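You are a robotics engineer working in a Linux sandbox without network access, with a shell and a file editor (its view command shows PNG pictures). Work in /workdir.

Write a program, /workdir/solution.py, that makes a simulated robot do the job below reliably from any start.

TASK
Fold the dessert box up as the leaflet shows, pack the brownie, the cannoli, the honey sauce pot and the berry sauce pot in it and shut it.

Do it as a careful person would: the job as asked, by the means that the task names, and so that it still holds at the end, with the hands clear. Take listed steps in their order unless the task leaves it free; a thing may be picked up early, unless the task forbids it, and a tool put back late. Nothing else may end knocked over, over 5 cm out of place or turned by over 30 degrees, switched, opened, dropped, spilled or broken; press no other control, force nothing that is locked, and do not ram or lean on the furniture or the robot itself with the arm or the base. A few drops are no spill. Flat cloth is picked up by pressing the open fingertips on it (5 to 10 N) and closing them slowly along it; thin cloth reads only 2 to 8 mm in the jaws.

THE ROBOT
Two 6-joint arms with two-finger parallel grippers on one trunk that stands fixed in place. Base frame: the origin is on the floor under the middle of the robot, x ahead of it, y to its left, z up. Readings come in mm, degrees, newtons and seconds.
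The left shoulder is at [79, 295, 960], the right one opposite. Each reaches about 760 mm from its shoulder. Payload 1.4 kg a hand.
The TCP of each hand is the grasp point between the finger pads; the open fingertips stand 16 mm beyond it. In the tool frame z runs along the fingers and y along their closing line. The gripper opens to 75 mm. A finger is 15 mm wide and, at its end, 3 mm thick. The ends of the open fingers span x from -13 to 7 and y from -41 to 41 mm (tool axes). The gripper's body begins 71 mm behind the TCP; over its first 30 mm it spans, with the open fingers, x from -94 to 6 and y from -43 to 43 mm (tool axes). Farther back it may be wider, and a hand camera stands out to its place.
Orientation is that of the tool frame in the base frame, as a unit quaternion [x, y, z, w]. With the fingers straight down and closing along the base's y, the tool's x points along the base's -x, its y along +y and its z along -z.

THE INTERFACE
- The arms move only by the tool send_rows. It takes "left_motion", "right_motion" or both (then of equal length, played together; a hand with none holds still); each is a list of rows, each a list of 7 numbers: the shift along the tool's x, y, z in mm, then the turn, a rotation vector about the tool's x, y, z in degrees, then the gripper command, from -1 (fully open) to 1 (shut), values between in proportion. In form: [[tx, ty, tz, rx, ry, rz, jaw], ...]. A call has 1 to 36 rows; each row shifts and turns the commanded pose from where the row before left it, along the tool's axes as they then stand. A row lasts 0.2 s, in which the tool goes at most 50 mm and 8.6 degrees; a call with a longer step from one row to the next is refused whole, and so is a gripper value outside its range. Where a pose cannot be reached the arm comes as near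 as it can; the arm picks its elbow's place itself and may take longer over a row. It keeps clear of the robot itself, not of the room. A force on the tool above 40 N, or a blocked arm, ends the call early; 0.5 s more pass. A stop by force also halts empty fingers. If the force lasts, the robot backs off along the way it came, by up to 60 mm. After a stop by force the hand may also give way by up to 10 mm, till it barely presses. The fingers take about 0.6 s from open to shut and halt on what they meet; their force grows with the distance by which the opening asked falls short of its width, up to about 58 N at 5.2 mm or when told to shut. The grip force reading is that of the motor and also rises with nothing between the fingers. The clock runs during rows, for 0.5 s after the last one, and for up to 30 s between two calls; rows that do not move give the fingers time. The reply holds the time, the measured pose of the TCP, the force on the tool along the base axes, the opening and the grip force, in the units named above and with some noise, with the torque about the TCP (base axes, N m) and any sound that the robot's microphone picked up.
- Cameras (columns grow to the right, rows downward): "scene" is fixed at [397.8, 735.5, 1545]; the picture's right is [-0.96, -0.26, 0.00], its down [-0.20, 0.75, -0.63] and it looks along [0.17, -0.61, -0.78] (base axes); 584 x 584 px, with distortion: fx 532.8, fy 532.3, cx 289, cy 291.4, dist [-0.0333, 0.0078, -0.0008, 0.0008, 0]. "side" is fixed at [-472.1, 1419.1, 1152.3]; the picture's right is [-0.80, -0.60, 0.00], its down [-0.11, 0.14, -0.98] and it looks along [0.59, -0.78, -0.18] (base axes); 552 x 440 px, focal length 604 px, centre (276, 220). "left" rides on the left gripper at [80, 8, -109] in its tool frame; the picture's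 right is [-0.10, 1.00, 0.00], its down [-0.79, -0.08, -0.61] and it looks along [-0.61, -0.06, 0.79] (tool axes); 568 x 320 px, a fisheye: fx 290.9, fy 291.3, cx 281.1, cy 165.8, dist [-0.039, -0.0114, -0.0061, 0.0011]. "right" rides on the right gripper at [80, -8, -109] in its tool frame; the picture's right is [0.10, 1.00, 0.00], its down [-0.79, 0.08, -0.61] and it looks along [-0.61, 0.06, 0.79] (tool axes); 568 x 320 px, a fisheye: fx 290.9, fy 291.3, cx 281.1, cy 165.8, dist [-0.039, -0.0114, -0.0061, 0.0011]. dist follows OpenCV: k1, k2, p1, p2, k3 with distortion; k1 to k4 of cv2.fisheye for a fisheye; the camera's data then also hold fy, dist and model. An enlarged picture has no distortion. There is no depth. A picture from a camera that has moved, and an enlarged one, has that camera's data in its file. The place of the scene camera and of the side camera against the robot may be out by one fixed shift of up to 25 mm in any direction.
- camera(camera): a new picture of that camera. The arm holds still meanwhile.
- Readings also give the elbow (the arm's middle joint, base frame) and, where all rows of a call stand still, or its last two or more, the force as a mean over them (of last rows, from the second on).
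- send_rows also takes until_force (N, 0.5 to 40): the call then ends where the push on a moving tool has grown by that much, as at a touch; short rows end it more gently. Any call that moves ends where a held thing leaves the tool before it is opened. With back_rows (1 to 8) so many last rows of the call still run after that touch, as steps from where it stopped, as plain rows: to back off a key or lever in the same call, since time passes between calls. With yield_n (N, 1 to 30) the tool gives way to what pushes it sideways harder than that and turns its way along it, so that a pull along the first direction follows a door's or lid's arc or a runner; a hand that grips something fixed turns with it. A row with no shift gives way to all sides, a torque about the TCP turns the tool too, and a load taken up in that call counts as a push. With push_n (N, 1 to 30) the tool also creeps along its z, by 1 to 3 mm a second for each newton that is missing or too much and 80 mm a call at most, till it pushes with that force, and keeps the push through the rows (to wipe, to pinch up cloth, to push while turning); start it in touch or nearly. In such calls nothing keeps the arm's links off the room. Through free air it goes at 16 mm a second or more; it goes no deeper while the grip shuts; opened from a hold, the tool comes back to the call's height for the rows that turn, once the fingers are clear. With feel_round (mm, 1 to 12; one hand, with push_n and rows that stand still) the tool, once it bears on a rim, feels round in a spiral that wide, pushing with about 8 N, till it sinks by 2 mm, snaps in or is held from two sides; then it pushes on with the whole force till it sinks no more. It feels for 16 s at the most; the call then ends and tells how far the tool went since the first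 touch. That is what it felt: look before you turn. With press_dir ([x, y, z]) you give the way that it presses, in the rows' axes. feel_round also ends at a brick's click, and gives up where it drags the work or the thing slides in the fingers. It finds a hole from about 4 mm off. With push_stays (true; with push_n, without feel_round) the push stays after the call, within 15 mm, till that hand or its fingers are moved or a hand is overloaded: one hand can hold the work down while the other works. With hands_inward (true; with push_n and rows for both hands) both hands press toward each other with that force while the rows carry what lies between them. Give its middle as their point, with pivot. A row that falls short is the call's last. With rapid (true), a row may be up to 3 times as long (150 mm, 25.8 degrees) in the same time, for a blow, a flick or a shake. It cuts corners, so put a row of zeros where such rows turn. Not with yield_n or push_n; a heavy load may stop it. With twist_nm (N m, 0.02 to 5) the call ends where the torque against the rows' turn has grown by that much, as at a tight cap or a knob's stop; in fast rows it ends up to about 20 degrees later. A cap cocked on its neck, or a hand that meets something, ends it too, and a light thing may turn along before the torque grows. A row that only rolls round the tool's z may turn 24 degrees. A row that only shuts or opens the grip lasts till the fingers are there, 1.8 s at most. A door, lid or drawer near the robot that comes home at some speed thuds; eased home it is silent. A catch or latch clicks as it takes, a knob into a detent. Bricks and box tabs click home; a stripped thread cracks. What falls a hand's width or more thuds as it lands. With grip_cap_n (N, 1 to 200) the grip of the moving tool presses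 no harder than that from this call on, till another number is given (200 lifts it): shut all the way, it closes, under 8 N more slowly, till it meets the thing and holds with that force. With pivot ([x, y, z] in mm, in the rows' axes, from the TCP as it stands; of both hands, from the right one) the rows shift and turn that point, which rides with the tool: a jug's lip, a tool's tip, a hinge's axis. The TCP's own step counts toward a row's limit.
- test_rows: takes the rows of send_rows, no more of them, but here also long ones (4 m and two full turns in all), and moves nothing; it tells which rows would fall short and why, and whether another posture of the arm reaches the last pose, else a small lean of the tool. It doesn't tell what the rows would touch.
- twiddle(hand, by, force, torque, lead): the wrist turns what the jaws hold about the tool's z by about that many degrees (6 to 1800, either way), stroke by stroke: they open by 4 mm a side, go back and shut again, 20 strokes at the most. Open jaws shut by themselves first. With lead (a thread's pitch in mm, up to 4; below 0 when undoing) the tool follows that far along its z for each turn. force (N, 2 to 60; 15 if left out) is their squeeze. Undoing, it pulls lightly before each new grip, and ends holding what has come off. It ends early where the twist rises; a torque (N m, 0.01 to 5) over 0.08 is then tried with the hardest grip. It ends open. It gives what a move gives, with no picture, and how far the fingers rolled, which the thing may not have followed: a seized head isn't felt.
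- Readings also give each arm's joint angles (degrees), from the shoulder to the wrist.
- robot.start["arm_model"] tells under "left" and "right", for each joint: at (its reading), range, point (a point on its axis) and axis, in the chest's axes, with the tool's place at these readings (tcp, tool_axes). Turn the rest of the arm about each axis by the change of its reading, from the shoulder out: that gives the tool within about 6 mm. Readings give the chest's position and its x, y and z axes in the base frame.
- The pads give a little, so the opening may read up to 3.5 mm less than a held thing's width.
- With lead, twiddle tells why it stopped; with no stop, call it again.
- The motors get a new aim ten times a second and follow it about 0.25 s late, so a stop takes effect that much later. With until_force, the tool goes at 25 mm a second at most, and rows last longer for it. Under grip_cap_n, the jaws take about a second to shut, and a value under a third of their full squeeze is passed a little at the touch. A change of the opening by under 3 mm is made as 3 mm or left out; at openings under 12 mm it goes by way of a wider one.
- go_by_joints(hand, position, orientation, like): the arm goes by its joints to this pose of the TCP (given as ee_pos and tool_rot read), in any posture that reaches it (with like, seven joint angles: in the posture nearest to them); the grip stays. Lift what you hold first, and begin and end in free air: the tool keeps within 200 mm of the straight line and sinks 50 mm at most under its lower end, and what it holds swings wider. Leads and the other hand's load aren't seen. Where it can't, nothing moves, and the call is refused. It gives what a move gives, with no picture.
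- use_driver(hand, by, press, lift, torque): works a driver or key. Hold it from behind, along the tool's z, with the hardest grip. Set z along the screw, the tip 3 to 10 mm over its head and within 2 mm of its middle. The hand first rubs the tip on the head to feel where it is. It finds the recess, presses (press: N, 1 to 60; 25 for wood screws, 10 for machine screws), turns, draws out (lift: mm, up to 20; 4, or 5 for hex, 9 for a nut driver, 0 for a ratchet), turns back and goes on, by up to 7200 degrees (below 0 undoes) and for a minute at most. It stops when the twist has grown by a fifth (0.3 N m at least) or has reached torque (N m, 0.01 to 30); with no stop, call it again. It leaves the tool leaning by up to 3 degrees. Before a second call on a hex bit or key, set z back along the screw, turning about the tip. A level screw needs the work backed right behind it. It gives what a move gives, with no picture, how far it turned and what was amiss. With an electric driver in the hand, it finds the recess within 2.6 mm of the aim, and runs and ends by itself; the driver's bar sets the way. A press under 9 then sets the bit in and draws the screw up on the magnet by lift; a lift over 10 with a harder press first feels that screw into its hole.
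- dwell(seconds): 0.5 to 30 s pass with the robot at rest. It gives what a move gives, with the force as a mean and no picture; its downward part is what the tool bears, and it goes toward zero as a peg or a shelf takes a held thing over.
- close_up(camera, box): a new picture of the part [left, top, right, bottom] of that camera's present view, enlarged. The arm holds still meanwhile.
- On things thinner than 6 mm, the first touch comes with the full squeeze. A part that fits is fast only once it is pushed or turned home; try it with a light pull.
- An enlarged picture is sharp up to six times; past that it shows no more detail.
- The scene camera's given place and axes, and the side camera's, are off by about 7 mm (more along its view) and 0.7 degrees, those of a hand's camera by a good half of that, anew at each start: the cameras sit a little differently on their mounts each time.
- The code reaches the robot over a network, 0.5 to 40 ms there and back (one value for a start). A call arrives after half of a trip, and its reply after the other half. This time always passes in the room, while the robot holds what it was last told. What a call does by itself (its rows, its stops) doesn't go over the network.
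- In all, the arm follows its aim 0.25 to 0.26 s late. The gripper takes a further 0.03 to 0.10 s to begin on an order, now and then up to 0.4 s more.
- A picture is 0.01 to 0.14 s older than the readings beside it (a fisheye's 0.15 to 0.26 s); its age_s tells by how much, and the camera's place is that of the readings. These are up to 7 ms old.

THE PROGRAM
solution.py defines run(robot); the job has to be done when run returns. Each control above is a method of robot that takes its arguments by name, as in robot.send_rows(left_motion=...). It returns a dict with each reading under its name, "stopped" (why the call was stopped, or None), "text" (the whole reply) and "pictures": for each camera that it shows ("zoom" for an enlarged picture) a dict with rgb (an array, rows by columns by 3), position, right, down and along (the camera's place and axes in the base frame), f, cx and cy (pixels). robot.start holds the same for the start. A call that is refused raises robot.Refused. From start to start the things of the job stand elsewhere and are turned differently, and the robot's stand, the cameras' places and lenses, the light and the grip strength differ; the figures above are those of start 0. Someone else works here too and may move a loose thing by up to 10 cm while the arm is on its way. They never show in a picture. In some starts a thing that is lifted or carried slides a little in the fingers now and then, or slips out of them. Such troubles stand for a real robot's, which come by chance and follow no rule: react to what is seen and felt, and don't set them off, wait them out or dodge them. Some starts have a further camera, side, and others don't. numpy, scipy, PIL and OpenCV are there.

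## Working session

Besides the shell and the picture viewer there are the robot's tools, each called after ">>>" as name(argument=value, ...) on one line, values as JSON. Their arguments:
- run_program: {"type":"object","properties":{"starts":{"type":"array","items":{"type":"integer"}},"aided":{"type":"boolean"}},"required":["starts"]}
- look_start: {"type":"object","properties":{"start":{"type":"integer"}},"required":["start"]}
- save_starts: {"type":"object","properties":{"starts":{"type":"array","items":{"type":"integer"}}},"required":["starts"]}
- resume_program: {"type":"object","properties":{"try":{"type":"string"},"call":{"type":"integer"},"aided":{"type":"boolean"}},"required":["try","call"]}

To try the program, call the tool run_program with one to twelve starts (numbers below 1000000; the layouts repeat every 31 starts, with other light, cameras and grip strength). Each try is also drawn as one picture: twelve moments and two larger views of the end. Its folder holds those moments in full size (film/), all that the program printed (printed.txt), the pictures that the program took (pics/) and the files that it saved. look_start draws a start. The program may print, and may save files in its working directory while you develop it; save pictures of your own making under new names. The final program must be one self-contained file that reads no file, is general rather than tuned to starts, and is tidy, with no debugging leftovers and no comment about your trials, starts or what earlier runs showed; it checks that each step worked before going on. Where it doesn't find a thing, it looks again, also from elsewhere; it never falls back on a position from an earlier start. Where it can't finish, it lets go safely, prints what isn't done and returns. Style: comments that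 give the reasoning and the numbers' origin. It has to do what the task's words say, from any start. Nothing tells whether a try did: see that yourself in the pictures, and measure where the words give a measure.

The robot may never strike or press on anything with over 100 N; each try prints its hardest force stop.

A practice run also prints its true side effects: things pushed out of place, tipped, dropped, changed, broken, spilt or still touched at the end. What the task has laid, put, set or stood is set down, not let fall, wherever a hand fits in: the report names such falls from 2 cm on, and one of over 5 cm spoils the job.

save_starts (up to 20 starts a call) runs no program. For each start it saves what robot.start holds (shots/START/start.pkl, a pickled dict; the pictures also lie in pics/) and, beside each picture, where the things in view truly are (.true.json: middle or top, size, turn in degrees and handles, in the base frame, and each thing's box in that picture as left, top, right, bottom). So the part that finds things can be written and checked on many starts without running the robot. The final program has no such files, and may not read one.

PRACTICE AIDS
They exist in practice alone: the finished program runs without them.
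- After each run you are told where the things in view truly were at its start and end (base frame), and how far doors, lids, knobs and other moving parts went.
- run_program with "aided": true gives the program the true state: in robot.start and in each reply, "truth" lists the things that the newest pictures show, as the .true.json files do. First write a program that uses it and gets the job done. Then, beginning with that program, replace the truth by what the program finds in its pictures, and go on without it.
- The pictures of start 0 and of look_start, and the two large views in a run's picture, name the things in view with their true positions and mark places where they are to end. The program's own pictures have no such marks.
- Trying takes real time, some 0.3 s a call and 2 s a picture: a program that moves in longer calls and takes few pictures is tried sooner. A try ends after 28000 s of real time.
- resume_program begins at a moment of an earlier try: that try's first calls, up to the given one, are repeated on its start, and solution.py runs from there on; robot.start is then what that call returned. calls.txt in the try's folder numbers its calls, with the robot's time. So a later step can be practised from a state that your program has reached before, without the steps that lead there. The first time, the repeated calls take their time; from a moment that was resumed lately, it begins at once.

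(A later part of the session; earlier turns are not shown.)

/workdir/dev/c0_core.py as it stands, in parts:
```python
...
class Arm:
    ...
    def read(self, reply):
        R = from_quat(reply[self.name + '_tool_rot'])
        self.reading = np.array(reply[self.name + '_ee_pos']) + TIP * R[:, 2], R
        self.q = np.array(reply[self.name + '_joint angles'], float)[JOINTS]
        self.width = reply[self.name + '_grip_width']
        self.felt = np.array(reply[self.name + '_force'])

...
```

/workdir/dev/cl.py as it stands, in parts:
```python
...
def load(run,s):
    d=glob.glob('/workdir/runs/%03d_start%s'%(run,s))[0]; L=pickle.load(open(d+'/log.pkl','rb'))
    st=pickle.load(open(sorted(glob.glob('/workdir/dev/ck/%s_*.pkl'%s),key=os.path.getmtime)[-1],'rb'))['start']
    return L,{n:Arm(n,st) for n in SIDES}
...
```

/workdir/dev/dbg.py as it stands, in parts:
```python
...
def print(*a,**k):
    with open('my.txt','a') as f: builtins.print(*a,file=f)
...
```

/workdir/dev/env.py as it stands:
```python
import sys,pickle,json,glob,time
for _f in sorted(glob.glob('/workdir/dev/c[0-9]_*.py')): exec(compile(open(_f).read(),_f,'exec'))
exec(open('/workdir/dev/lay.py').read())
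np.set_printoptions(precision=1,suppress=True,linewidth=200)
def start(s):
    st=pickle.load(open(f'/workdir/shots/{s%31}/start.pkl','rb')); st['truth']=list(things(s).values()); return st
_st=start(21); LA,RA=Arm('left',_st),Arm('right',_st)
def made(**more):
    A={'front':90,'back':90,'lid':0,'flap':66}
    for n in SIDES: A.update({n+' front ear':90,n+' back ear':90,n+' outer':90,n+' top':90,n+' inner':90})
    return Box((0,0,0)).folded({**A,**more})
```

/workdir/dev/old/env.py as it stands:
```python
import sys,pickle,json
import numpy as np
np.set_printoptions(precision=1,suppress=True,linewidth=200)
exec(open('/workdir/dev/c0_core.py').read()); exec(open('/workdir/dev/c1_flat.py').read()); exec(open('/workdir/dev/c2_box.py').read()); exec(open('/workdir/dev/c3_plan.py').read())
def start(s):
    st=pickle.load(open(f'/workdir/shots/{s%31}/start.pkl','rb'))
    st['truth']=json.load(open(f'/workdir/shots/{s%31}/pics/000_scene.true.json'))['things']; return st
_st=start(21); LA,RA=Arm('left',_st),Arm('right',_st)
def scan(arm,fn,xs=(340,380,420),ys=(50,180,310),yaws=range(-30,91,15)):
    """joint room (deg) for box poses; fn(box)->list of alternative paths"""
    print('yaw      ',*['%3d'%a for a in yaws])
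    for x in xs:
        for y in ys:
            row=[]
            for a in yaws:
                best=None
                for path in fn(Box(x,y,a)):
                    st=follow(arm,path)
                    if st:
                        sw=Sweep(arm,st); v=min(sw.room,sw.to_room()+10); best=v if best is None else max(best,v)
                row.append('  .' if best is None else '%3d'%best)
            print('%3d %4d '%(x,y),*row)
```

```bash
cd /workdir && python3 dev/lg.py 71 42 152 163 r | grep -v mark | cut -c1-130; python3 dev/cl.py 71 42 153 158 r | cut -c1-170; echo; python3 dev/lg.py 71 42 221 230 r | cut -c1-130; echo;  python3 dev/lg.py 71 44 170 178 r | cut -c1-130; python3 dev/cl.py 71 44 172 175 r | cut -c1-170; python3 dev/lg.py 71 36 166 175 r | cut -c1-130; python3 dev/cl.py 71 36 168 172 r | cut -c1-170
```

```text
153 288 travel:1128 R(126,-182,46) e(-1,-2,-4)/0 f(0,0,0) F(-7,-3,3) w0 box(425,204,-5)
154 289 fold_ear:1973 R(134,-137,21) e(-1,-3,0)/0 f(0,0,0) F(-9,-4,4) w0 
155 291 fold_ear:1975 R(41,-143,18) e(-10,-1,-8)/2 f(-1,0,0) F(5,2,-4) w0 
156 293 fold_ear:1975 R(33,-112,31) e(1,5,3)/1 f(0,1,1) F(4,3,-4) w0 
157 294 fold_ear:1975 R(35,-93,31) e(5,0,4)/1 f(1,0,1) F(-2,-5,3) w0 
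158 296 fold_ear:1975 R(57,-77,35) e(11,-5,9)/2 f(1,-1,1) F(-3,-7,2) w0 
159 296 fold_ear:1975 R(54,-77,30) e(8,-5,4)/1 f(1,0,0) F(-3,-5,3) w0 
160 306 fold_ear:1976 R(53,-76,30) e(7,-4,4)/1 f(1,0,0) F(-2,-5,2) w0 
161 308 fold_ear:1977 R(42,-146,18) e(-4,-1,-8)/1 f(0,0,0) F(0,1,2) w0 
153 travel z (16,83,-54) x (-98,19,1) room 42 right back ear 56 (1,5,-30,6)@(120,-204,67) right inner 75 (1,-5,-30,6)@(119,-209,58)
154 fold_ear z (16,83,-53) x (-98,19,1) room 43 right back ear 20 (1,5,-30,6)@(129,-159,41) right inner 61 (-8,-30,-93,15)@(124,-232,45)
155 fold_ear z (26,80,-54) x (-96,29,-4) room 55 right top 21 (1,-5,-30,6)@(31,-169,30) right outer 21 (1,-5,-30,6)@(31,-169,30)
156 fold_ear z (55,66,-51) x (-82,52,-22) room 48 right front ear 29 (90,-8,-138,21)@(-118,-160,76) right outer 34 (1,-5,-30,6)@(15,-133,43)
157 fold_ear z (72,47,-51) x (-67,67,-33) room 43 right front ear 23 (-8,-30,-93,15)@(-32,-159,58) right wing 29 (-84,14,-74,10)@(40,-176,109)
158 fold_ear z (82,26,-51) x (-50,75,-42) room 38 front 7 (90,-8,-138,21)@(-102,-50,62) back 9 (-27,5,-30,6)@(49,-103,67)

221 433 fold_ear:1973 R(134,-137,16) e(-4,-4,-4)/1 f(0,0,0) F(-9,-5,4) w0 
222 434 fold_ear:1974 R(135,-133,18) e(-3,0,-2)/0 f(0,0,0) F(-7,-5,3) w0 
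223 436 fold_ear:1975 R(45,-143,18) e(-9,-1,-9)/1 f(-1,0,0) F(6,1,-3) w0 box(424,208,-5) rbe=32 B=91
224 437 fold_ear:1975 R(35,-117,27) e(0,0,-1)/0 f(0,1,1) F(4,3,-4) w0  rbe=65
225 439 fold_ear:1975 R(34,-93,31) e(2,1,4)/1 f(1,1,1) F(-3,-7,2) w0  rbe=105
226 440 fold_ear:1975 R(54,-74,32) e(5,-2,5)/2 f(2,1,0) F(-4,-7,4) w0  rbe=148 B=83
227 441 fold_ear:1975 R(52,-74,31) e(4,-2,4)/1 f(2,1,0) F(-4,-6,2) w0  rbe=146
228 450 fold_ear:1976 R(52,-73,29) e(3,-1,3)/1 f(2,1,0) F(-3,-5,3) w0 
229 452 fold_ear:1977 R(44,-147,18) e(-4,-2,-9)/1 f(0,0,0) F(0,2,3) w0  rbe=86

172 329 travel:1128 R(135,-179,50) e(2,-2,0)/0 f(0,0,0) F(-6,-5,4) w0 box(422,264,-6)
173 331 fold_ear:1973 R(142,-134,21) e(2,-3,1)/0 f(0,0,0) F(-10,-7,3) w0 
174 333 fold_ear:1975 R(60,-143,20) e(2,-3,-6)/0 f(-1,0,0) F(6,3,-5) w0 box(421,264,-6) B=100 rbe=11
175 335 fold_ear:1975 R(63,-147,21) e(27,-25,-7)/5 f(-1,1,1) F(-1,-2,-1) w0 box(421,270,-5) B=103 rbe=13
176 337 let_go:375 R(24,-186,56) e(1,0,-3)/0 f(0,0,0) F(5,4,-4) w0 box(421,269,-6) rbe=-1
172 travel z (15,83,-54) x (-98,18,0) room 50 right back ear 58 (1,5,-30,6)@(130,-201,70) right inner 84 (1,-5,-30,6)@(129,-207,62)
173 fold_ear z (14,84,-53) x (-99,17,0) room 42 right back ear 24 (1,5,-30,6)@(137,-156,42) right inner 64 (90,-8,-138,21)@(33,-238,88)
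174 fold_ear z (28,80,-53) x (-95,29,-6) room 46 right back ear -1 (1,5,-30,6)@(50,-164,41) right top 23 (1,-5,-30,6)@(49,-169,32)
175 fold_ear z (61,58,-54) x (-77,59,-24) room 39 right back ear -3 (1,5,-30,6)@(45,-160,41) right front ear 11 (90,-8,-138,21)@(-92,-178,67)
167 327 travel:1128 R(126,-181,57) e(-1,-2,-1)/0 f(0,0,0) F(-8,-4,3) w0 box(424,209,-4)
168 329 fold_ear:1973 R(135,-135,30) e(0,-3,1)/0 f(0,0,0) F(-8,-5,4) w0 
169 331 fold_ear:1975 R(49,-144,19) e(-5,-4,-7)/1 f(-1,0,0) F(5,2,-5) w0 box(423,209,-4) rbe=28
170 333 fold_ear:1975 R(36,-118,24) e(2,-2,-1)/0 f(0,2,0) F(4,1,-4) w0  rbe=67 B=92
171 334 fold_ear:1975 R(30,-91,26) e(-2,1,0)/0 f(1,2,0) F(-2,-5,2) w0  rbe=110
172 335 fold_ear:1975 R(53,-69,38) e(5,2,13)/2 f(2,2,0) F(-4,-6,4) w0  rbe=154 B=83
173 336 fold_ear:1975 R(51,-71,31) e(4,0,6)/1 f(3,3,-2) F(-3,-5,3) w0  rbe=151
174 345 fold_ear:1976 R(51,-70,30) e(3,1,5)/1 f(3,3,-2) F(-4,-4,3) w0 
175 348 fold_ear:1977 R(46,-145,21) e(-2,-1,-4)/0 f(0,0,0) F(-1,0,-5) w0  rbe=88
168 fold_ear z (16,84,-53) x (-98,19,0) room 44 right back ear 24 (1,5,-30,6)@(130,-158,50) right outer 67 (1,-5,-30,6)@(129,-163,41)
169 fold_ear z (24,81,-54) x (-95,30,2) room 49 right back ear 7 (1,5,-30,6)@(41,-166,39) right top 22 (-13,-5,-30,6)@(52,-175,31)
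170 fold_ear z (46,71,-53) x (-84,55,0) room 34 right back ear 10 (1,5,-30,6)@(22,-136,45) right outer 28 (-27,-5,-30,6)@(43,-156,37)
171 fold_ear z (59,61,-53) x (-72,70,1) room 24 right back ear 15 (1,5,-30,6)@(14,-106,47) right front ear 24 (-8,-30,-93,15)@(-30,-164,50)
172 fold_ear z (71,50,-49) x (-57,82,2) room 16 right back ear 14 (-27,5,-30,6)@(50,-104,58) back 14 (-27,5,-30,6)@(50,-104,58)
```

```bash
cd /workdir && cat > /tmp/b.py <<'E'
exec(open('/workdir/dev/cl.py').read())
for d in sorted(glob.glob('/workdir/runs/071_start*')):
    L=pickle.load(open(d+'/log.pkl','rb')); out=[]; prev=None; n=0
    for e in L:
        b=e['angles'].get('back',0); w=e['where'][0][0]
        if b>150: n=1
        if n and (prev is None or abs(b-prev)>2.5): out.append('%s%d:%.0f(%.0f)'%(w[:2]+w[-3:-1],e['n'],b,e['angles'].get('right back ear',0))); prev=b
        if w=='lift_side' or len(out)>17: break
    print(d[-2:],*out)
E
python3 /tmp/b.py; python3 dev/lg.py 71 44 150 192 lr | grep -v mark | cut -c1-170 | grep 'B=\|rbe\|fold_ear'
```

```text
33 raac110:162(-79) raac111:102(-45) taak121:99(-45) carr123:84(-45) foea142:92(96) foea143:83(128) liid178:89(98)
35 raac121:162(-77) raac122:101(-44) taak137:97(-44) carr139:84(-44) foea157:87(30) foea159:83(120) liid188:91(93)
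36 raac132:162(-79) raac133:104(-45) taak148:99(-44) carr150:96(-44) foea170:92(67) foea172:83(154) liid201:89(88)
38 raac166:162(-78) raac167:103(-44) taak177:100(-44) carr179:97(-44) taak189:94(-44) foea199:91(120) foea200:82(166) liid221:89(95)
39 raac182:162(-77) raac183:103(-43) taak194:98(-43) carr196:95(-43) foea220:92(119) foea221:82(171) liid250:91(98)
41 raac172:151(-41) raac173:91(-21) raac193:113(-21) raac194:124(-21) raac195:139(-21) raac196:146(-24) raac197:149(-30) raac199:155(-56) raac200:93(-30) raac219:116(-30) raac220:128(-30) raac221:143(-30) raac222:147(-31) raac223:151(-39) raac225:156(-60) raac226:94(-33) carr246:91(-33) reas247:82(-25)
42 raac123:162(-79) raac124:102(-45) taak134:96(-44) taak135:93(-44) taak147:90(-44) foea172:87(-41) foea223:91(32) foea226:83(148) liid252:91(86)
44 raac138:162(-79) raac139:103(-45) taak155:99(-45) carr157:83(-45) taak166:87(-45) foea174:100(11) foea175:103(13) foea191:100(31) foea207:97(30) foea323:95(42)
46
47 raac168:162(-78) raac169:103(-44) trve179:138(-44) taak182:152(-44) le_g187:134(-44) trve190:103(-44) taak200:99(-44) carr202:96(-44) taak212:93(-44) foea223:82(159) liid248:90(92)
49
51
155 298 take:1732 L(-71,36,38) e(6,1,4)/2 f(0,0,0) F(-1,-5,0) w2 R(-540,-254,201) e(0,2,1)/0 f(0,0,0) F(1,-4,1) w0 box(381,157,54) F=74 B=99
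157 304 carry:1754 L(-65,37,38) e(8,-5,4)/2 f(0,0,-1) F(-1,0,0) w2 R(-124,-705,200) e(-3,1,0)/0 f(0,0,0) F(4,-2,1) w0 box(430,268,-3) B=83 lbe=-43 lid=2
166 318 take:1732 L(-70,41,36) e(4,-2,2)/1 f(0,0,0) F(-5,-2,3) w2 R(-149,-697,201) e(-3,1,1)/0 f(0,0,0) F(4,-1,-1) w0 box(430,265,-1) t3 F=82 B=87 lfe=-2 lO=2
173 331 fold_ear:1973 L(-68,42,34) e(3,-2,0)/2 f(0,0,-19) F(2,-3,18) w2 R(142,-134,21) e(2,-3,1)/0 f(0,0,0) F(-10,-7,3) w0 
174 333 fold_ear:1975 L(-67,42,34) e(3,-1,0)/3 f(0,0,-19) F(3,-3,18) w2 R(60,-143,20) e(2,-3,-6)/0 f(-1,0,0) F(6,3,-5) w0 box(421,264,-6) B=100 rbe=11
175 335 fold_ear:1975 L(-67,39,38) e(2,1,4)/2 f(0,0,-19) F(-1,0,2) w2 R(63,-147,21) e(27,-25,-7)/5 f(-1,1,1) F(-1,-2,-1) w0 box(421,270,-5) B=103 rbe=13
176 337 let_go:375 L(-69,42,33) e(0,0,0)/0 f(0,0,0) F(-1,1,2) w2 R(24,-186,56) e(1,0,-3)/0 f(0,0,0) F(5,4,-4) w0 box(421,269,-6) rbe=-1
189 357 fold_ear:1973 L(-67,42,35) e(-1,1,1)/0 f(0,0,-19) F(-3,-4,24) w2 R(132,-131,40) e(0,-2,0)/0 f(0,0,0) F(-8,-7,3) w0 
190 359 fold_ear:1975 L(-67,42,35) e(-1,2,1)/0 f(0,0,-19) F(-3,-4,24) w2 R(52,-140,19) e(-4,-1,-6)/1 f(-1,0,0) F(5,3,-4) w0  rO=-3 rbe=21
191 362 fold_ear:1975 L(-67,39,40) e(-1,-1,5)/0 f(0,0,-19) F(-2,1,2) w2 R(55,-122,24) e(16,-10,-2)/2 f(0,1,1) F(0,-1,0) w0 box(420,270,-7) t1 rT=1 B=100 rbe=31
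192 364 let_go:375 L(-68,41,34) e(-1,0,0)/0 f(0,0,0) F(0,-1,2) w2 R(23,-170,57) e(-3,1,-4)/0 f(0,0,0) F(3,5,-4) w0 box(418,270,-8) t1 rbe=5
```

```bash
cd /workdir; ls dev; wc dev/c[0-9]_*.py dev/dbg.py; cat dev/c6_job.py
```

```text
base.py
c0_core.py
c1_box.py
c2_flat.py
c2_gfit.py
c3_plan.py
c4_paths.py
c4_wares.py
c5_see.py
c6_job.py
ck
ck_old
ckj.py
cl.py
dbg.py
ds.py
edit.py
env.py
ev.py
ev2.sh
evs.py
evv.py
evw.py
fake.py
kin.py
lay.py
lf.py
lg.py
lock
my.sh
old
rect.py
replay.py
rl.py
   469   3226  22224 dev/c0_core.py
   107    746   5275 dev/c1_box.py
   156   1160   8421 dev/c2_flat.py
   192   1618  11999 dev/c2_gfit.py
   208   1320   9671 dev/c3_plan.py
   255   2499  15425 dev/c4_paths.py
    88    875   5627 dev/c4_wares.py
   178   1283  10461 dev/c5_see.py
   613   3720  31998 dev/c6_job.py
   123    586   9231 dev/dbg.py
  2389  17033 130332 total


# ---------------------------------------------------------------- the job

# Where the arms reach the box best (x, y, yaw), from scanning their joints' room over the table.
# The search for a place begins there.
FOR_BACK = 385, 146, 50
FOR_FLAP = {'right': (420, 215, -4), 'left': (410, 90, 10)}
FOR_ROLL = {'right': (410, 130, 5), 'left': (410, 90, 10)}
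FOR_PACKING = 415, 70, 15
FOR_SHUTTING = 435, 110, -20


class Job(Looker):

    def __init__(self, robot):
        super().__init__(robot)
        self.packed, self.tried, self.way_back = set(), None, []

    # ------------------------------------------------------------ trying, and trying again

    def attempt(self, action, creases):
        """Do something, then look at the creases that it may have changed."""
        try:
            action()
            if self.grip and self.grip.arm.width < 1:
                raise Failed('the box has slipped out of the hand')
        except Failed as why:
            print('trying again:', why)
            self.free_hands()
        if self.table:
            self.sense(creases)

    def until(self, done, action, *creases, tries=6):
        for _ in range(tries):
            if not done():
                self.attempt(action, creases)
        if not done():
            raise Failed('it did not take in %d tries' % tries)

    def folds(self, crease, least):
        return lambda: self.box.angles[crease] >= least

    def expect(self, angles):
        self.box = self.box.folded(angles)

    def free_hands(self):
        """Put back what is being carried, and draw back each hand that does not hold the box."""
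        if self.grip and self.grip.arm.width < 1:
            self.grip = None
        for arm in self.arms if self.table else []:
            try:
                if len(arm.load) and arm.width > 15:
                    self.travel(arm, self.way_back[0])
                    self.move({arm: self.way_back[1:]}, 60)
                near = resting(arm).to_box(self.box) < 20 or arm.pose()[0][2] < TABLE + 60
                if near and not (self.grip and self.grip.arm is arm):
                    self.let_go(arm, min(75, arm.width + 20) if arm.width > 1 else 0)
            except Failed as why:
                print('drawing back:', why)
            arm.load = arm.load[:0]

    def best(self, plan):
        if plan.score < -25:
            raise Failed('no posture keeps clear')
        return plan.option

    def beside(self, arm):
        return resting(self.other(arm))

    # ------------------------------------------------------------ holding and sliding the box

    def take(self, grip):
        arm, (above, around, shut) = grip.arm, grip.approach(self.box)
        self.park(self.other(arm))
        self.approach(arm, above)
        self.move({arm: [around]}, 120)
        self.settle(arm, 4)
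        self.move({arm: [shut]}, 60, wait=3, grip_cap_n=200)
        if not (1 < arm.width < 7 if grip.wall == 'front' else 6 < arm.width < 15):
            raise Failed('the pinch on the %s wall is %.0f mm wide' % (grip.wall, arm.width))
        self.grip = grip
        self.move({arm: [grip.pose(self.box, min(90, self.box.angles['front'] + 24), 3), grip.pose(self.box, 90, 4)]}, 100)
        self.expect({'front': 90})

    def release(self):
        """Let go of the box. A front wall that will spring back is first eased part of the way."""
        grip, self.grip, loose = self.grip, None, not self.locked
        if grip:
            def path(angle):
                return [grip.pose(self.box, angle, 3), drawn_back(grip.pose(self.box, angle), 50)]
            eased = loose and grip.height > 10 and self.choose(grip.arm, [(0, 65), (6, 78), (12, 90)], path).option
            self.move({grip.arm: path(eased)[:1] if eased else [grip.pose(self.box)]}, 100)
            self.let_go(grip.arm, 50 if loose else 38)
            self.expect({'front': 50 if loose else 90})
            self.sense(['front'] if loose else [])

    def carry(self, way):
        grip = self.grip
        self.park(self.other(grip.arm))
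        self.move({grip.arm: [grip.pose(box, 90, 1) for box in way]}, 100, wait=1, grip_cap_n=200)
        self.box = way[-1].folded({'front': 90})

    def plan_fetch(self, options, way):
        """The best of these grips of one hand for sliding the box along a way."""
        def path(grip):
            return ((grip.approach(self.box) if grip is not self.grip else []) + [grip.pose(box) for box in way[::2]]
                    + [drawn_back(grip.pose(way[-1]), 50)])
        return self.choose(options[0][1].arm, options, path)

    def bring(self, place):
        """Slide the box to a place with whichever hand can, and let go. A wrist turns only so far,
        so a long way may take several grips."""
        for _ in range(4):
            if np.abs(place - self.box.place).max() < 1:
                break
            whole = self.route(place)

            def best_leg(choices):
                plans = [(self.plan_fetch(options, way), way) for way in (whole, whole[:7], whole[:5], whole[:3]) for options in choices]
                return max(plans, key=lambda pair: min(pair[0].score, 5) + pair[0].score / 10 + 3 * len(pair[1]))
            plan, way = best_leg([[(0, self.grip)]]) if self.grip else (None, None)
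            if not plan or plan.score < -20:
                self.release()
                plan, way = best_leg([grips(arm, 'front') for arm in self.arms])
                self.take(self.best(plan))
            self.carry(way)
            self.release()
            if way is whole:
                break
        self.release()

    def arrange(self, liked, work, holder=None, wall='front', angle=90):
        """Get the box to a place where `work(box, beside)` finds a good plan. There it is pressed
        on the table by the holder's pinch, or left to stand."""
        kept = self.grip if self.grip and (self.grip.arm, self.grip.wall) == (holder, wall) else None

        def rate(box):
            def held(grip):
                return [grip.pose(box, 90, 20)] + ([] if kept else [grip.approach(box)[1], grip.pose(box, lift=55)])
            if kept:
                hold = self.choose(holder, [(0, kept)], held)
                return min(hold.score, work(box, hold.sweep).score) if hold.score > -30 else hold.score, kept
            plan = work(box, None)
            if not holder or plan.score < -30:
                return plan.score, None
            hold = self.choose(holder, grips(holder, wall), held, plan.sweep, [box], UPPER)
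            return min(plan.score, hold.score), hold.option
        place, grip = self.site(np.array(liked), rate)
        if not holder:
            return self.bring(place)
        if not kept:
            self.release()
            if self.plan_fetch([(0, grip)], self.route(place)).score < 0:
                self.bring(place)
            self.take(grip)
        far = np.abs(place - self.box.place).max() > 1
        if far:
            self.carry(self.route(place))
        if far or not kept or abs(self.box.angles['front'] - angle) > 5 or not holder.force.any():
            self.move({holder: [grip.pose(self.box, angle, 19)]}, 60, wait=1)
            self.expect({'front': angle})
            self.sense()

    # ------------------------------------------------------------ front wall and back wall

    def plan_stroke(self, arm, box, out, thumbs, top):
        options = [(i + abs(along) / 5, (np.array(thumb), (side, along)))
                   for i, thumb in enumerate(thumbs) for side in (1, -1) for along in (0, -10, 10, -20, 20)]
        return self.choose(arm, options, lambda o: stroke_path(box, out, o[0], top, o[1]))

    def curl(self, arm, out, option, top, squeezes, closed):
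        """Raise a panel that lies flat, stroke by stroke: squeeze its edge, roll the hand, open and
        roll back. The squeeze begins light, so that the card does not buckle or slide."""
        box, (thumb, posture) = self.box, option
        at = partial(stroke, box, out, posture)
        self.approach(arm, at(thumb + 45 * Z, -3, 75))
        aim = thumb.copy()
        for height in (14, 4):
            self.move({arm: [at(aim + height * Z, -3, 75)]}, 70)
            aim[:2] -= 0.8 * (box.tip(arm, -out) - thumb)[:2]
        self.move({arm: [at(aim, -3, 75, 4), at(aim, -3, 75, 21)]}, 40)
        thumb = np.array([*box.tip(arm, -out)[:2], CARD])
        for count, squeeze in enumerate(squeezes):
            press = 21 if squeeze < 20 else 17      # with a hard squeeze's share, the robot would feel 40 N
            self.move({arm: [at(thumb, -3, arm.width - 5, press, 0)]}, 60, wait=4, grip_cap_n=squeeze)
            if arm.width < closed and count == 0:
                raise Failed('the finger has missed the edge of the card')
            if arm.width > closed:
                self.move({arm: [at(thumb, top, arm.width, press, 0)]}, 65, wait=2)
            if arm.width < closed or count + 1 == len(squeezes):
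                return partial(at, thumb)
            # The opening thumb bumps down, so the hand eases off first.
            self.move({arm: [at(thumb, top, arm.width, 13, 0), at(thumb, top, arm.width, 13, 75),
                             at(thumb, -3, min(75, arm.width + 12), 15, 75)]}, 85)

    def raise_front(self):
        """Curl the front wall up till the jaws pinch it; it stays at about 46 degrees."""
        thumbs = [(-60, y, CARD) for y in (55, 35, -40)]
        plans = {arm: self.plan_stroke(arm, self.box, -X, thumbs, 38) for arm in self.arms}
        arm = max(self.arms, key=lambda arm: plans[arm].score + 3 * arm.side)
        thumb, (side, along) = option = self.best(plans[arm])
        self.curl(arm, -X, option, 38, (10, 14, 20, 20, 20, 24, 24), 10)
        if not 1 < arm.width < 10:
            raise Failed('the front wall has not come up')
        self.grip = Grip(arm, 'front', side, -along, thumb[1], 4)
        self.box = self.grip.locate(self.box).folded({'front': 90})
        self.move({arm: [self.grip.pose(self.box, 90, 6)]}, 60, wait=2, grip_cap_n=40)

    def plan_flap(self, box):
        return self.plan_stroke(self.left, box, X, [(248, 40, CARD), (248, 10, CARD)], 48)

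    def plan_back(self, box):
        """Plans of the left hand for swinging and bending the back wall, and of the right for holding."""
        towards = azimuth(box([20, -190, 0]) - self.right.points[0]) - box.place[2]
        options = [(i + tilt / 20 + abs(aside) / 35, (point, towards + aside, tilt, roll))
                   for i, point in enumerate([(20, -190), (20, -215), (45, -205), (-15, -185)])
                   for tilt, aside in [*product((15, 28), (0, -35, 35)), (40, 0), (50, 0)] for roll in (0, -45, 45, -90, 90)]
        hold = partial(self.choose, self.right, options, partial(hold_path, box), panels=UPPER + ['back'],
                       boxes=[box.folded({'back': a, 'flap': 65}) for a in range(80, 161, 16)])
        roughly = follow(self.right, hold_path(box, ((20, -200), towards, 35, 0)))
        beside = roughly and Sweep(self.right, roughly)
        leans = (0, -10, 10, -20, 20, -30)
        swing = self.choose(self.left, [(abs(a) / 10, (k, a)) for k in (1, -1) for a in leans],
                            lambda o: sum(swing_parts(box, o), [])[1::2], beside)
        over = self.choose(self.left, [(abs(a) / 10 + abs(t - 10) / 10, (k, a, t)) for k in (1, -1) for a in leans for t in (10, 0, 20)],
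                           lambda o: ends(over_parts(box.folded({'back': 45}), o))[:-1], beside)
        work = together(swing, over)
        return work, hold(work.sweep) if work.score > -30 else work

    def arrange_for_back(self):
        def work(box, _):
            plans = [self.plan_flap(box)] if box.angles['flap'] < 50 else []
            if not plans or plans[0].score > -30:
                plans += self.plan_back(box)
            return min(plans, key=lambda plan: plan.score)
        self.arrange(FOR_BACK, work)

    def raise_flap(self):
        """The back wall has no free edge to take it by, so the tuck flap is creased now, as a handle."""
        self.arrange_for_back()
        arm = self.left
        at = self.curl(arm, X, self.best(self.plan_flap(self.box)), 48, (10, 11, 14, 14, 16, 18), 22)
        self.dwell(3)
        self.move({arm: [at(48, arm.width, 21, 60), at(20, 60, 12), at(10, 60)]}, 100)
        p, R = arm.true(arm.goal)[:2]
        self.move({arm: [(p + 85 * Z, R, 70)]}, 150)
        self.expect({'flap': 66})

    def raise_back(self):
        """The right hand holds the blank down by its side flap; the left bends the back wall to 160."""
        self.arrange_for_back()
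        left, right, box = *self.arms, self.box
        work, hold = self.plan_back(box)
        (swing, over), (above, press) = self.best(work), hold_path(box, self.best(hold))
        self.approach(right, above)
        self.move({right: [(press[0] + 14 * Z, press[1], 0)]}, 120)
        p = press[0] - 0.8 * (right.pose()[0] - press[0]) * [1, 1, 0]      # make up for what the soft joints missed
        self.move({right: [(p, press[1], 0), (p, *press[1:])]}, 50)
        if box.angles['back'] < 30:
            above, around, pinch, up, down = swing_parts(box, swing)
            self.travel(left, above[0])
            self.move({left: around}, 100)
            self.move({left: pinch}, 60, wait=3, grip_cap_n=200)
            if not 1 < left.width < 7:
                raise Failed('the pinch has missed the tuck flap')
            self.move({left: up}, 150)
            self.dwell(3)
            self.move({left: down}, 170)
            self.let_go(left, 60, 75)
            self.expect({'back': 44, 'flap': 62})
            self.sense(['back', 'flap'])
        parts = over_parts(self.box, over)
        self.travel(left, parts[0][0])
        self.move({left: parts[1] + parts[2]}, 150)
        self.push(left, parts[3:8], 120, 18)
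        self.dwell(13)
        self.move({left: parts[8]}, 150)
        self.let_go(right, 0, 60)
        self.expect({'back': 100, 'left back ear': -42, 'right back ear': -42})

    # ------------------------------------------------------------ the side walls

    def holder(self, arm):
        """The hand and the wall that hold the box while this arm works on its own side."""
        return self.other(arm), 'front' if arm is self.right else 'right'

    def plan_ear(self, arm, wall, box, beside):
< truncated lines 335-381 >
... in (0, 25, 55)]}, 80)
        self.move({arm: parts[1]}, 100)
        self.move({grip.arm: [grip.pose(box, 91, lift=25), grip.pose(box, leant, 2), grip.pose(box, leant, 19)], arm: parts[2]}, 70, wait=1)
        self.box = box.at(box.place + grip.locate(box).place - before)
        parts = sweep_parts(self.box, arm, option)
        self.push(arm, parts[3:5], 120, 6)
        self.move({grip.arm: [grip.pose(box, 91, 19)]}, 100)
        self.push(arm, parts[5:8], 120, 10)
        self.dwell(3)
        self.move({arm: parts[8]}, 170)
        self.expect({'front': 90, arm.name + ' outer': 48, arm.name + ' top': 52, arm.name + ' inner': 6})

    def plan_roll(self, arm, box, beside):
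        options = [(abs(a - 35) / 8 + abs(t - 30) / 10 + abs(x) / 10, (a, t, x)) for a in (35, 45) for t in (20, 30, 40) for x in (0, -10)]
        return self.choose(arm, options, lambda o: ends(roll_parts(box, arm, o)) + [palm(box, arm, 95, 24, -6, 9)],
                           beside, [box.folded({'back': 90})], UPPER)

    def roll_side(self, arm):
        """Roll the inner wall down and press on the fold: its two tabs click home at about 25 N."""
        self.arrange(FOR_ROLL[arm.name], partial(self.plan_roll, arm), *self.holder(arm), 90 if self.locked else 94)
        box, name, self.clicks = self.box, arm.name, 0
        parts = roll_parts(box, arm, self.best(self.plan_roll(arm, box, self.beside(arm))))
        self.travel(arm, parts[0][0])
        self.move({arm: parts[1]}, 120, grip_cap_n=200)
        self.push(arm, parts[2:4], 120, 12)
        self.move({arm: parts[4]}, 50, persist=True)
        for _ in range(4):      # the tabs scrape over the floor; lifting a little between squeezes frees them
            self.move({arm: parts[5]}, 60, wait=3, persist=True)
            if arm.width < 11.5:
                break
        else:
            raise Failed('the inner wall has jammed')
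        p, R = arm.pose()
        on = partial(palm, box, arm, arm.side * box.local(p + R @ [6, 0, -45])[1])
        try:
            # The tabs are over their slots only while the jaws are shut, but then the pads' friction
            # takes up much of the push. So the jaws open a little and shut again under the load.
            self.move({arm: [on(4, -3, 0), on(26, -4, 0)]}, 45, wait=3, grip_cap_n=8)
            for force, squeeze in ((27, 8), (29, 12), (31, 8), (31, 18)):
                if self.clicks < 2:
                    self.move({arm: [on(force, -4, 14)]}, 45, wait=2, grip_cap_n=squeeze)
                if self.clicks < 2:
                    self.move({arm: [on(force, -4, 0)]}, 45, wait=6)
            p, R = on(0, 0, 34)[:2]
            self.move({arm: [on(0, 0, 34, 5), (p - 85 * R[:, 2] + 15 * Z, R, 34)]}, 150)
        finally:
            if self.clicks >= 2:
                self.locked.add(name)
                self.expect({name + ' ' + part: 90 for part in ('outer', 'top', 'inner', 'front ear', 'back ear')})

    def fold_side(self, arm):
        """An ear that stands out by more than 15 degrees wedges the side flap down."""
        name = arm.name
        outer, ears = name + ' outer', {wall: '%s %s ear' % (name, wall) for wall in ('back', 'front')}

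        def lifted():
            angles = self.box.angles
            return angles[outer] > 28 and angles[outer] + angles[name + ' top'] + angles[name + ' inner'] > 75
        for _ in range(12):
            out = [wall for wall, ear in ears.items() if self.box.angles[ear] < 75]
            if lifted():
                self.attempt(partial(self.roll_side, arm), [outer])
            elif out:
                self.attempt(partial(self.fold_ear, arm, out[0]), [ears[out[0]]])
            else:
                self.attempt(partial(self.lift_side, arm), [outer])
                if not lifted():
                    self.sense(list(ears.values()))
            if name in self.locked:
                return
        raise Failed('the %s wall has not locked' % name)

    # ------------------------------------------------------------ packing

    def plan_lean(self, box, beside):
        options = [(abs(towards + 55) / 10 + abs(tilt - 65) / 10, (towards, tilt, roll))
                   for towards in (-55, -45, -65) for tilt in (65, 55, 75) for roll in (0, 30, -30)]
        return self.choose(self.left, options, lambda o: ends(lean_parts(box, o)), beside, [box.folded({'lid': -32})], ['left top', 'left wing', 'flap'])

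    def lean_lid(self):
        """The tuck flap hangs over the box, in the way of the wrist; so the lid is leant back for packing."""
        arm = self.left
        self.arrange(FOR_ROLL['left'], self.plan_lean, *self.holder(arm))
        parts = lean_parts(self.box, self.best(self.plan_lean(self.box, self.beside(arm))))
        self.travel(arm, parts[0][0])
        self.move({arm: parts[1]}, 120)
        self.push(arm, parts[2:5], 80, 8)
        self.dwell(5)
        self.move({arm: parts[5]}, 120)
        self.expect({'lid': -18})

    def plan_packing(self, box, _):
        plans = []
        for name in WARES.keys() - self.packed:
            plans += [self.choose(self.right, [(0, 15)], lambda tilt: pack_path(box, name, tilt, WARES[name].width + 10), None, [box], UPPER),
                      self.plan_pick(name, *self.wares[name], box)]
        return min(plans, key=lambda plan: plan.score)

    def plan_pick(self, name, foot, yaw, box):
        """Tilted much as the thing will be set down. The cannoli's long side and a side of the
        brownie lie along `heading`."""
        arm, away = self.right, azimuth(foot - self.right.points[0])
        if name == 'cannoli':
            options = [(abs(lean + 16) / 5 + abs(tilt - 12) / 10, (heading, tilt, lean))
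                       for heading in (yaw, yaw + 180) for lean in (-8, -16, -24, -30) for tilt in (0, 12, 24)]
        elif name == 'brownie':
            options = [(abs(tilt - 32) / 4, (yaw + 90 * k, tilt, 0)) for k in range(4) for tilt in (24, 32, 40)]
        else:
            options = [(abs(tilt - 17) / 4 + abs(aside) / 30, (away + aside, tilt, 0))
                       for aside in (0, -30, 30, -60, 60, -90, 90) for tilt in (7, 17, 27, 35)]
        return self.choose(arm, options, lambda o: [clasp(foot + up * Z, *o, 70) for up in (75, 0)], None, [box], things=False)

    def pick(self, name):
        """Take a thing up, having seen it twice on the way down; returns the hand's tilt."""
        arm, ware, gap = self.right, WARES[name], 46 if name == 'cannoli' else 70
        option, planned = self.best(self.plan_pick(name, *self.wares[name], self.box)), self.wares[name][1]

        def at(up, gap):
            foot, heading = self.wares[name]
            return clasp(foot + up * Z, option[0] + (heading - planned + 45) % 90 - 45, *option[1:], gap)
        self.park(self.left)
        self.travel(arm, drawn_back(at(0, gap), 85))
        for back in (85, 45):
            self.move({arm: [drawn_back(at(0, gap), back)]}, 100, wait=1)
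            if not self.spot(name, self.look(arm), self.wares[name][0], 22):
                raise Failed('the %s is not where it was' % name)
        self.move({arm: [at(24, gap)]}, 100)
        self.settle(arm)
        self.move({arm: [at(4, gap)]}, 60)
        self.settle(arm)
        self.move({arm: [at(0, gap)]}, 30)
        self.move({arm: [at(0, 0)]}, wait=9, grip_cap_n=ware.squeeze)
        if not ware.width - 9 < arm.width < ware.width + 9:
            raise Failed('the jaws are %.0f mm wide on the %s' % (arm.width, name))
        arm.load = np.array([(x * (ware.length - ware.width) / 2, 0, -6, ware.width / 2) for x in (-1, 0, 1)])
        self.way_back = [at(80, 0), at(0, 0)]
        self.move({arm: self.way_back[:1]}, 100)
        return option[1]

    def pack(self, name):
        """Before the first thing, and after a try that failed, the things are sought anew."""
        arm, ware = self.right, WARES[name]
        again, self.tried = not self.packed or self.tried == name, name
        if again:
            self.release()
            self.find(WARES.keys() - self.packed)
            self.arrange(FOR_PACKING, self.plan_packing)
        tilt = self.pick(name)
        width, (above, *way, low, down) = arm.width, pack_path(self.box, name, tilt, 0)
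        self.travel(arm, above)
        self.settle(arm)
        if arm.width < ware.width - 9:
            raise Failed('the %s has slipped out' % name)
        self.packed.add(name)       # from here on, it can only come down in the box
        try:
            for path, speed in ((way, 80), ([low], 50)):
                self.move({arm: path}, speed)
                self.settle(arm)
            self.move({arm: [down, (down[0] - 2 * Z, *down[1:])]}, 25, wait=1)
        except Failed as why:
            print('setting the %s down: %s' % (name, why))
        arm.load, (p, R) = arm.load[:0], arm.true(arm.goal)[:2]
        self.move({arm: [(p + up * Z, R, width + 11) for up in (0.5, 1, 1.5, 2)]}, 25, wait=1)
        higher = [step for step in [(down[0] + 25 * Z, down[1]), *way] if step[0][2] > p[2] + 10]
        self.move({arm: [(p, R, width + 11) for p, R, *_ in higher + [above]]}, 90)

    # ------------------------------------------------------------ the lid

    def plan_wing(self, arm, box, beside):
        options = [(abs(tilt - 70) / 8 + abs(aside) / 8, (tilt, aside)) for tilt in (70, 62, 78) for aside in (15, 0, -15)]
        return self.choose(arm, options, lambda o: ends(wing_parts(box, arm, o)), beside, [box], ['flap'])

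    def fold_wing(self, arm):
        self.arrange(FOR_ROLL['left'] if arm is self.left else FOR_SHUTTING, partial(self.plan_wing, arm), *self.holder(arm))
        parts = wing_parts(self.box, arm, self.best(self.plan_wing(arm, self.box, self.beside(arm))))
        self.travel(arm, parts[0][0])
        self.move({arm: parts[1]}, 120)
        self.settle(arm, 3)
        self.push(arm, parts[2:6], 100, 10)
        self.move({arm: parts[6]}, 80, wait=3, grip_cap_n=200)
        self.move({arm: parts[7]}, 60)
        self.dwell(6)
        self.move({arm: parts[8]}, 120)
        self.expect({arm.name + ' wing': 102, 'lid': 0})

    def plan_lower(self, box):
        return self.choose(self.left, [(abs(a + 30) / 10, a) for a in (-15, -30, -45)], lambda a: ends(lower_parts(box, a)))

    def plan_shut(self, box):
        """Plans of the left hand for the flap, and of the right for backing the box."""
        work = self.choose(self.left, [(abs(a + 20) / 10, (k, a)) for k in (1, -1) for a in (-15, -30)], lambda o: ends(shut_parts(box, o)))
        if work.score < -30:
            return work, work
        options = [(abs(towards - 105) / 15 + abs(tilt - 45) / 15 + abs(roll + 45) / 45, (towards, tilt, roll))
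                   for towards in (90, 75, 105) for tilt in (30, 45, 60) for roll in (0, 45, -45)]
        return work, self.choose(self.right, options, lambda o: [back_stop(box, o, 25, up=38), back_stop(box, o, 15), back_stop(box, o, 0, 5)],
                                 Sweep(self.left, work.sweep.steps[1:10]), [box], ['lid', 'right wing', 'right outer'])

    def arrange_for_lid(self):
        def work(box, _):
            plans = [self.plan_lower(box)] if box.angles['lid'] < 28 else []
            return min(plans + list(self.plan_shut(box.folded({'lid': max(38, box.angles['lid'])}))), key=lambda plan: plan.score)
        self.arrange(FOR_SHUTTING, work)

    def lower_lid(self):
        self.arrange_for_lid()
        arm = self.left
        above, over, down, away = lower_parts(self.box, self.best(self.plan_lower(self.box)))
        self.park(self.right)
        self.approach(arm, above[0])
        self.move({arm: over}, 100)
        self.settle(arm, 3)
        self.move({arm: down}, 60)
        self.dwell(4)
        self.move({arm: away}, 80)
        self.expect({'lid': 38, 'flap': 68})

    def shut_lid(self):
        left, right, box = *self.arms, self.box
        work, stop = self.plan_shut(box)
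        parts, behind = shut_parts(box, self.best(work)), partial(back_stop, box, self.best(stop))
        self.approach(right, behind(25, up=38))
        self.move({right: [behind(15)]}, 100)
        self.settle(right, 3)
        self.move({right: [behind(4)]}, 50)
        self.travel(left, parts[0][0])
        self.move({left: parts[1]}, 100)
        self.settle(left)
        onward, extra = box.R @ rot(-Y, 62) @ X, np.zeros(6)
        for part, force in zip(parts[2:9], (0.5, 2.5, 5, 5, 5, 5, 5)):
            self.move({left: [(*step[:3], step[3] + extra) for step in part], right: [behind(0, force)]}, 50, wait=1)
            extra[:3] += 0.6 * onward * (left.missing() @ onward)
        self.move({left: parts[9], right: [behind(), behind(12)]}, 50)
        self.move({left: parts[10]}, 50)
        self.dwell(5)
        self.move({left: parts[11]}, 80)
        self.move({right: [behind(25, up=38)]}, 100)
        self.expect({'lid': 90, 'flap': 90, 'left wing': 92, 'right wing': 92})

    # ------------------------------------------------------------ all of it

    def steps(self):
        """What is to be done, in order: each as its name and a function."""
        step = partial(partial, self.until)
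        yield 'finding the blank', step(lambda: self.table, self.look_round)
        yield 'the front wall', step(self.folds('front', 38), self.raise_front, 'front')
        yield 'the tuck flap', step(self.folds('flap', 52), self.raise_flap, 'flap')
        yield 'the back wall', step(self.folds('back', 92), self.raise_back, 'back', 'left back ear', 'right back ear')
        for arm in self.arms[::-1]:
            yield 'the %s wall' % arm.name, partial(self.fold_side, arm)
        yield 'leaning the lid back', step(lambda: self.box.angles['lid'] < -10, self.lean_lid, 'lid')
        for name in WARES:
            yield 'packing the ' + name, step(partial(self.packed.__contains__, name), partial(self.pack, name))
        for arm in self.arms:
            yield 'the %s wing' % arm.name, step(self.folds(arm.name + ' wing', 94), partial(self.fold_wing, arm), arm.name + ' wing')
        yield 'lowering the lid', step(self.folds('lid', 28), self.lower_lid, 'lid')
        yield 'shutting the lid', step(self.folds('lid', 85), self.shut_lid, 'lid', 'flap')

    def finish(self):
        """Let go of everything and take the hands away."""
        for action in (self.release, self.free_hands, partial(self.park, self.left), partial(self.park, self.right)):
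            try:
                action()
            except (Failed, self.robot.Refused) as why:
                print('taking the hands away:', why)


def run(robot):
    job = Job(robot)
    steps = list(job.steps())
    for i, (name, step) in enumerate(steps):
        try:
            step()
        except (Failed, robot.Refused) as why:
            print('Stopped (%s). Not done: %s.' % (why, ', '.join(name for name, _ in steps[i:])))
            break
    else:
        print('The box is folded, packed and shut.')
    job.finish()
```

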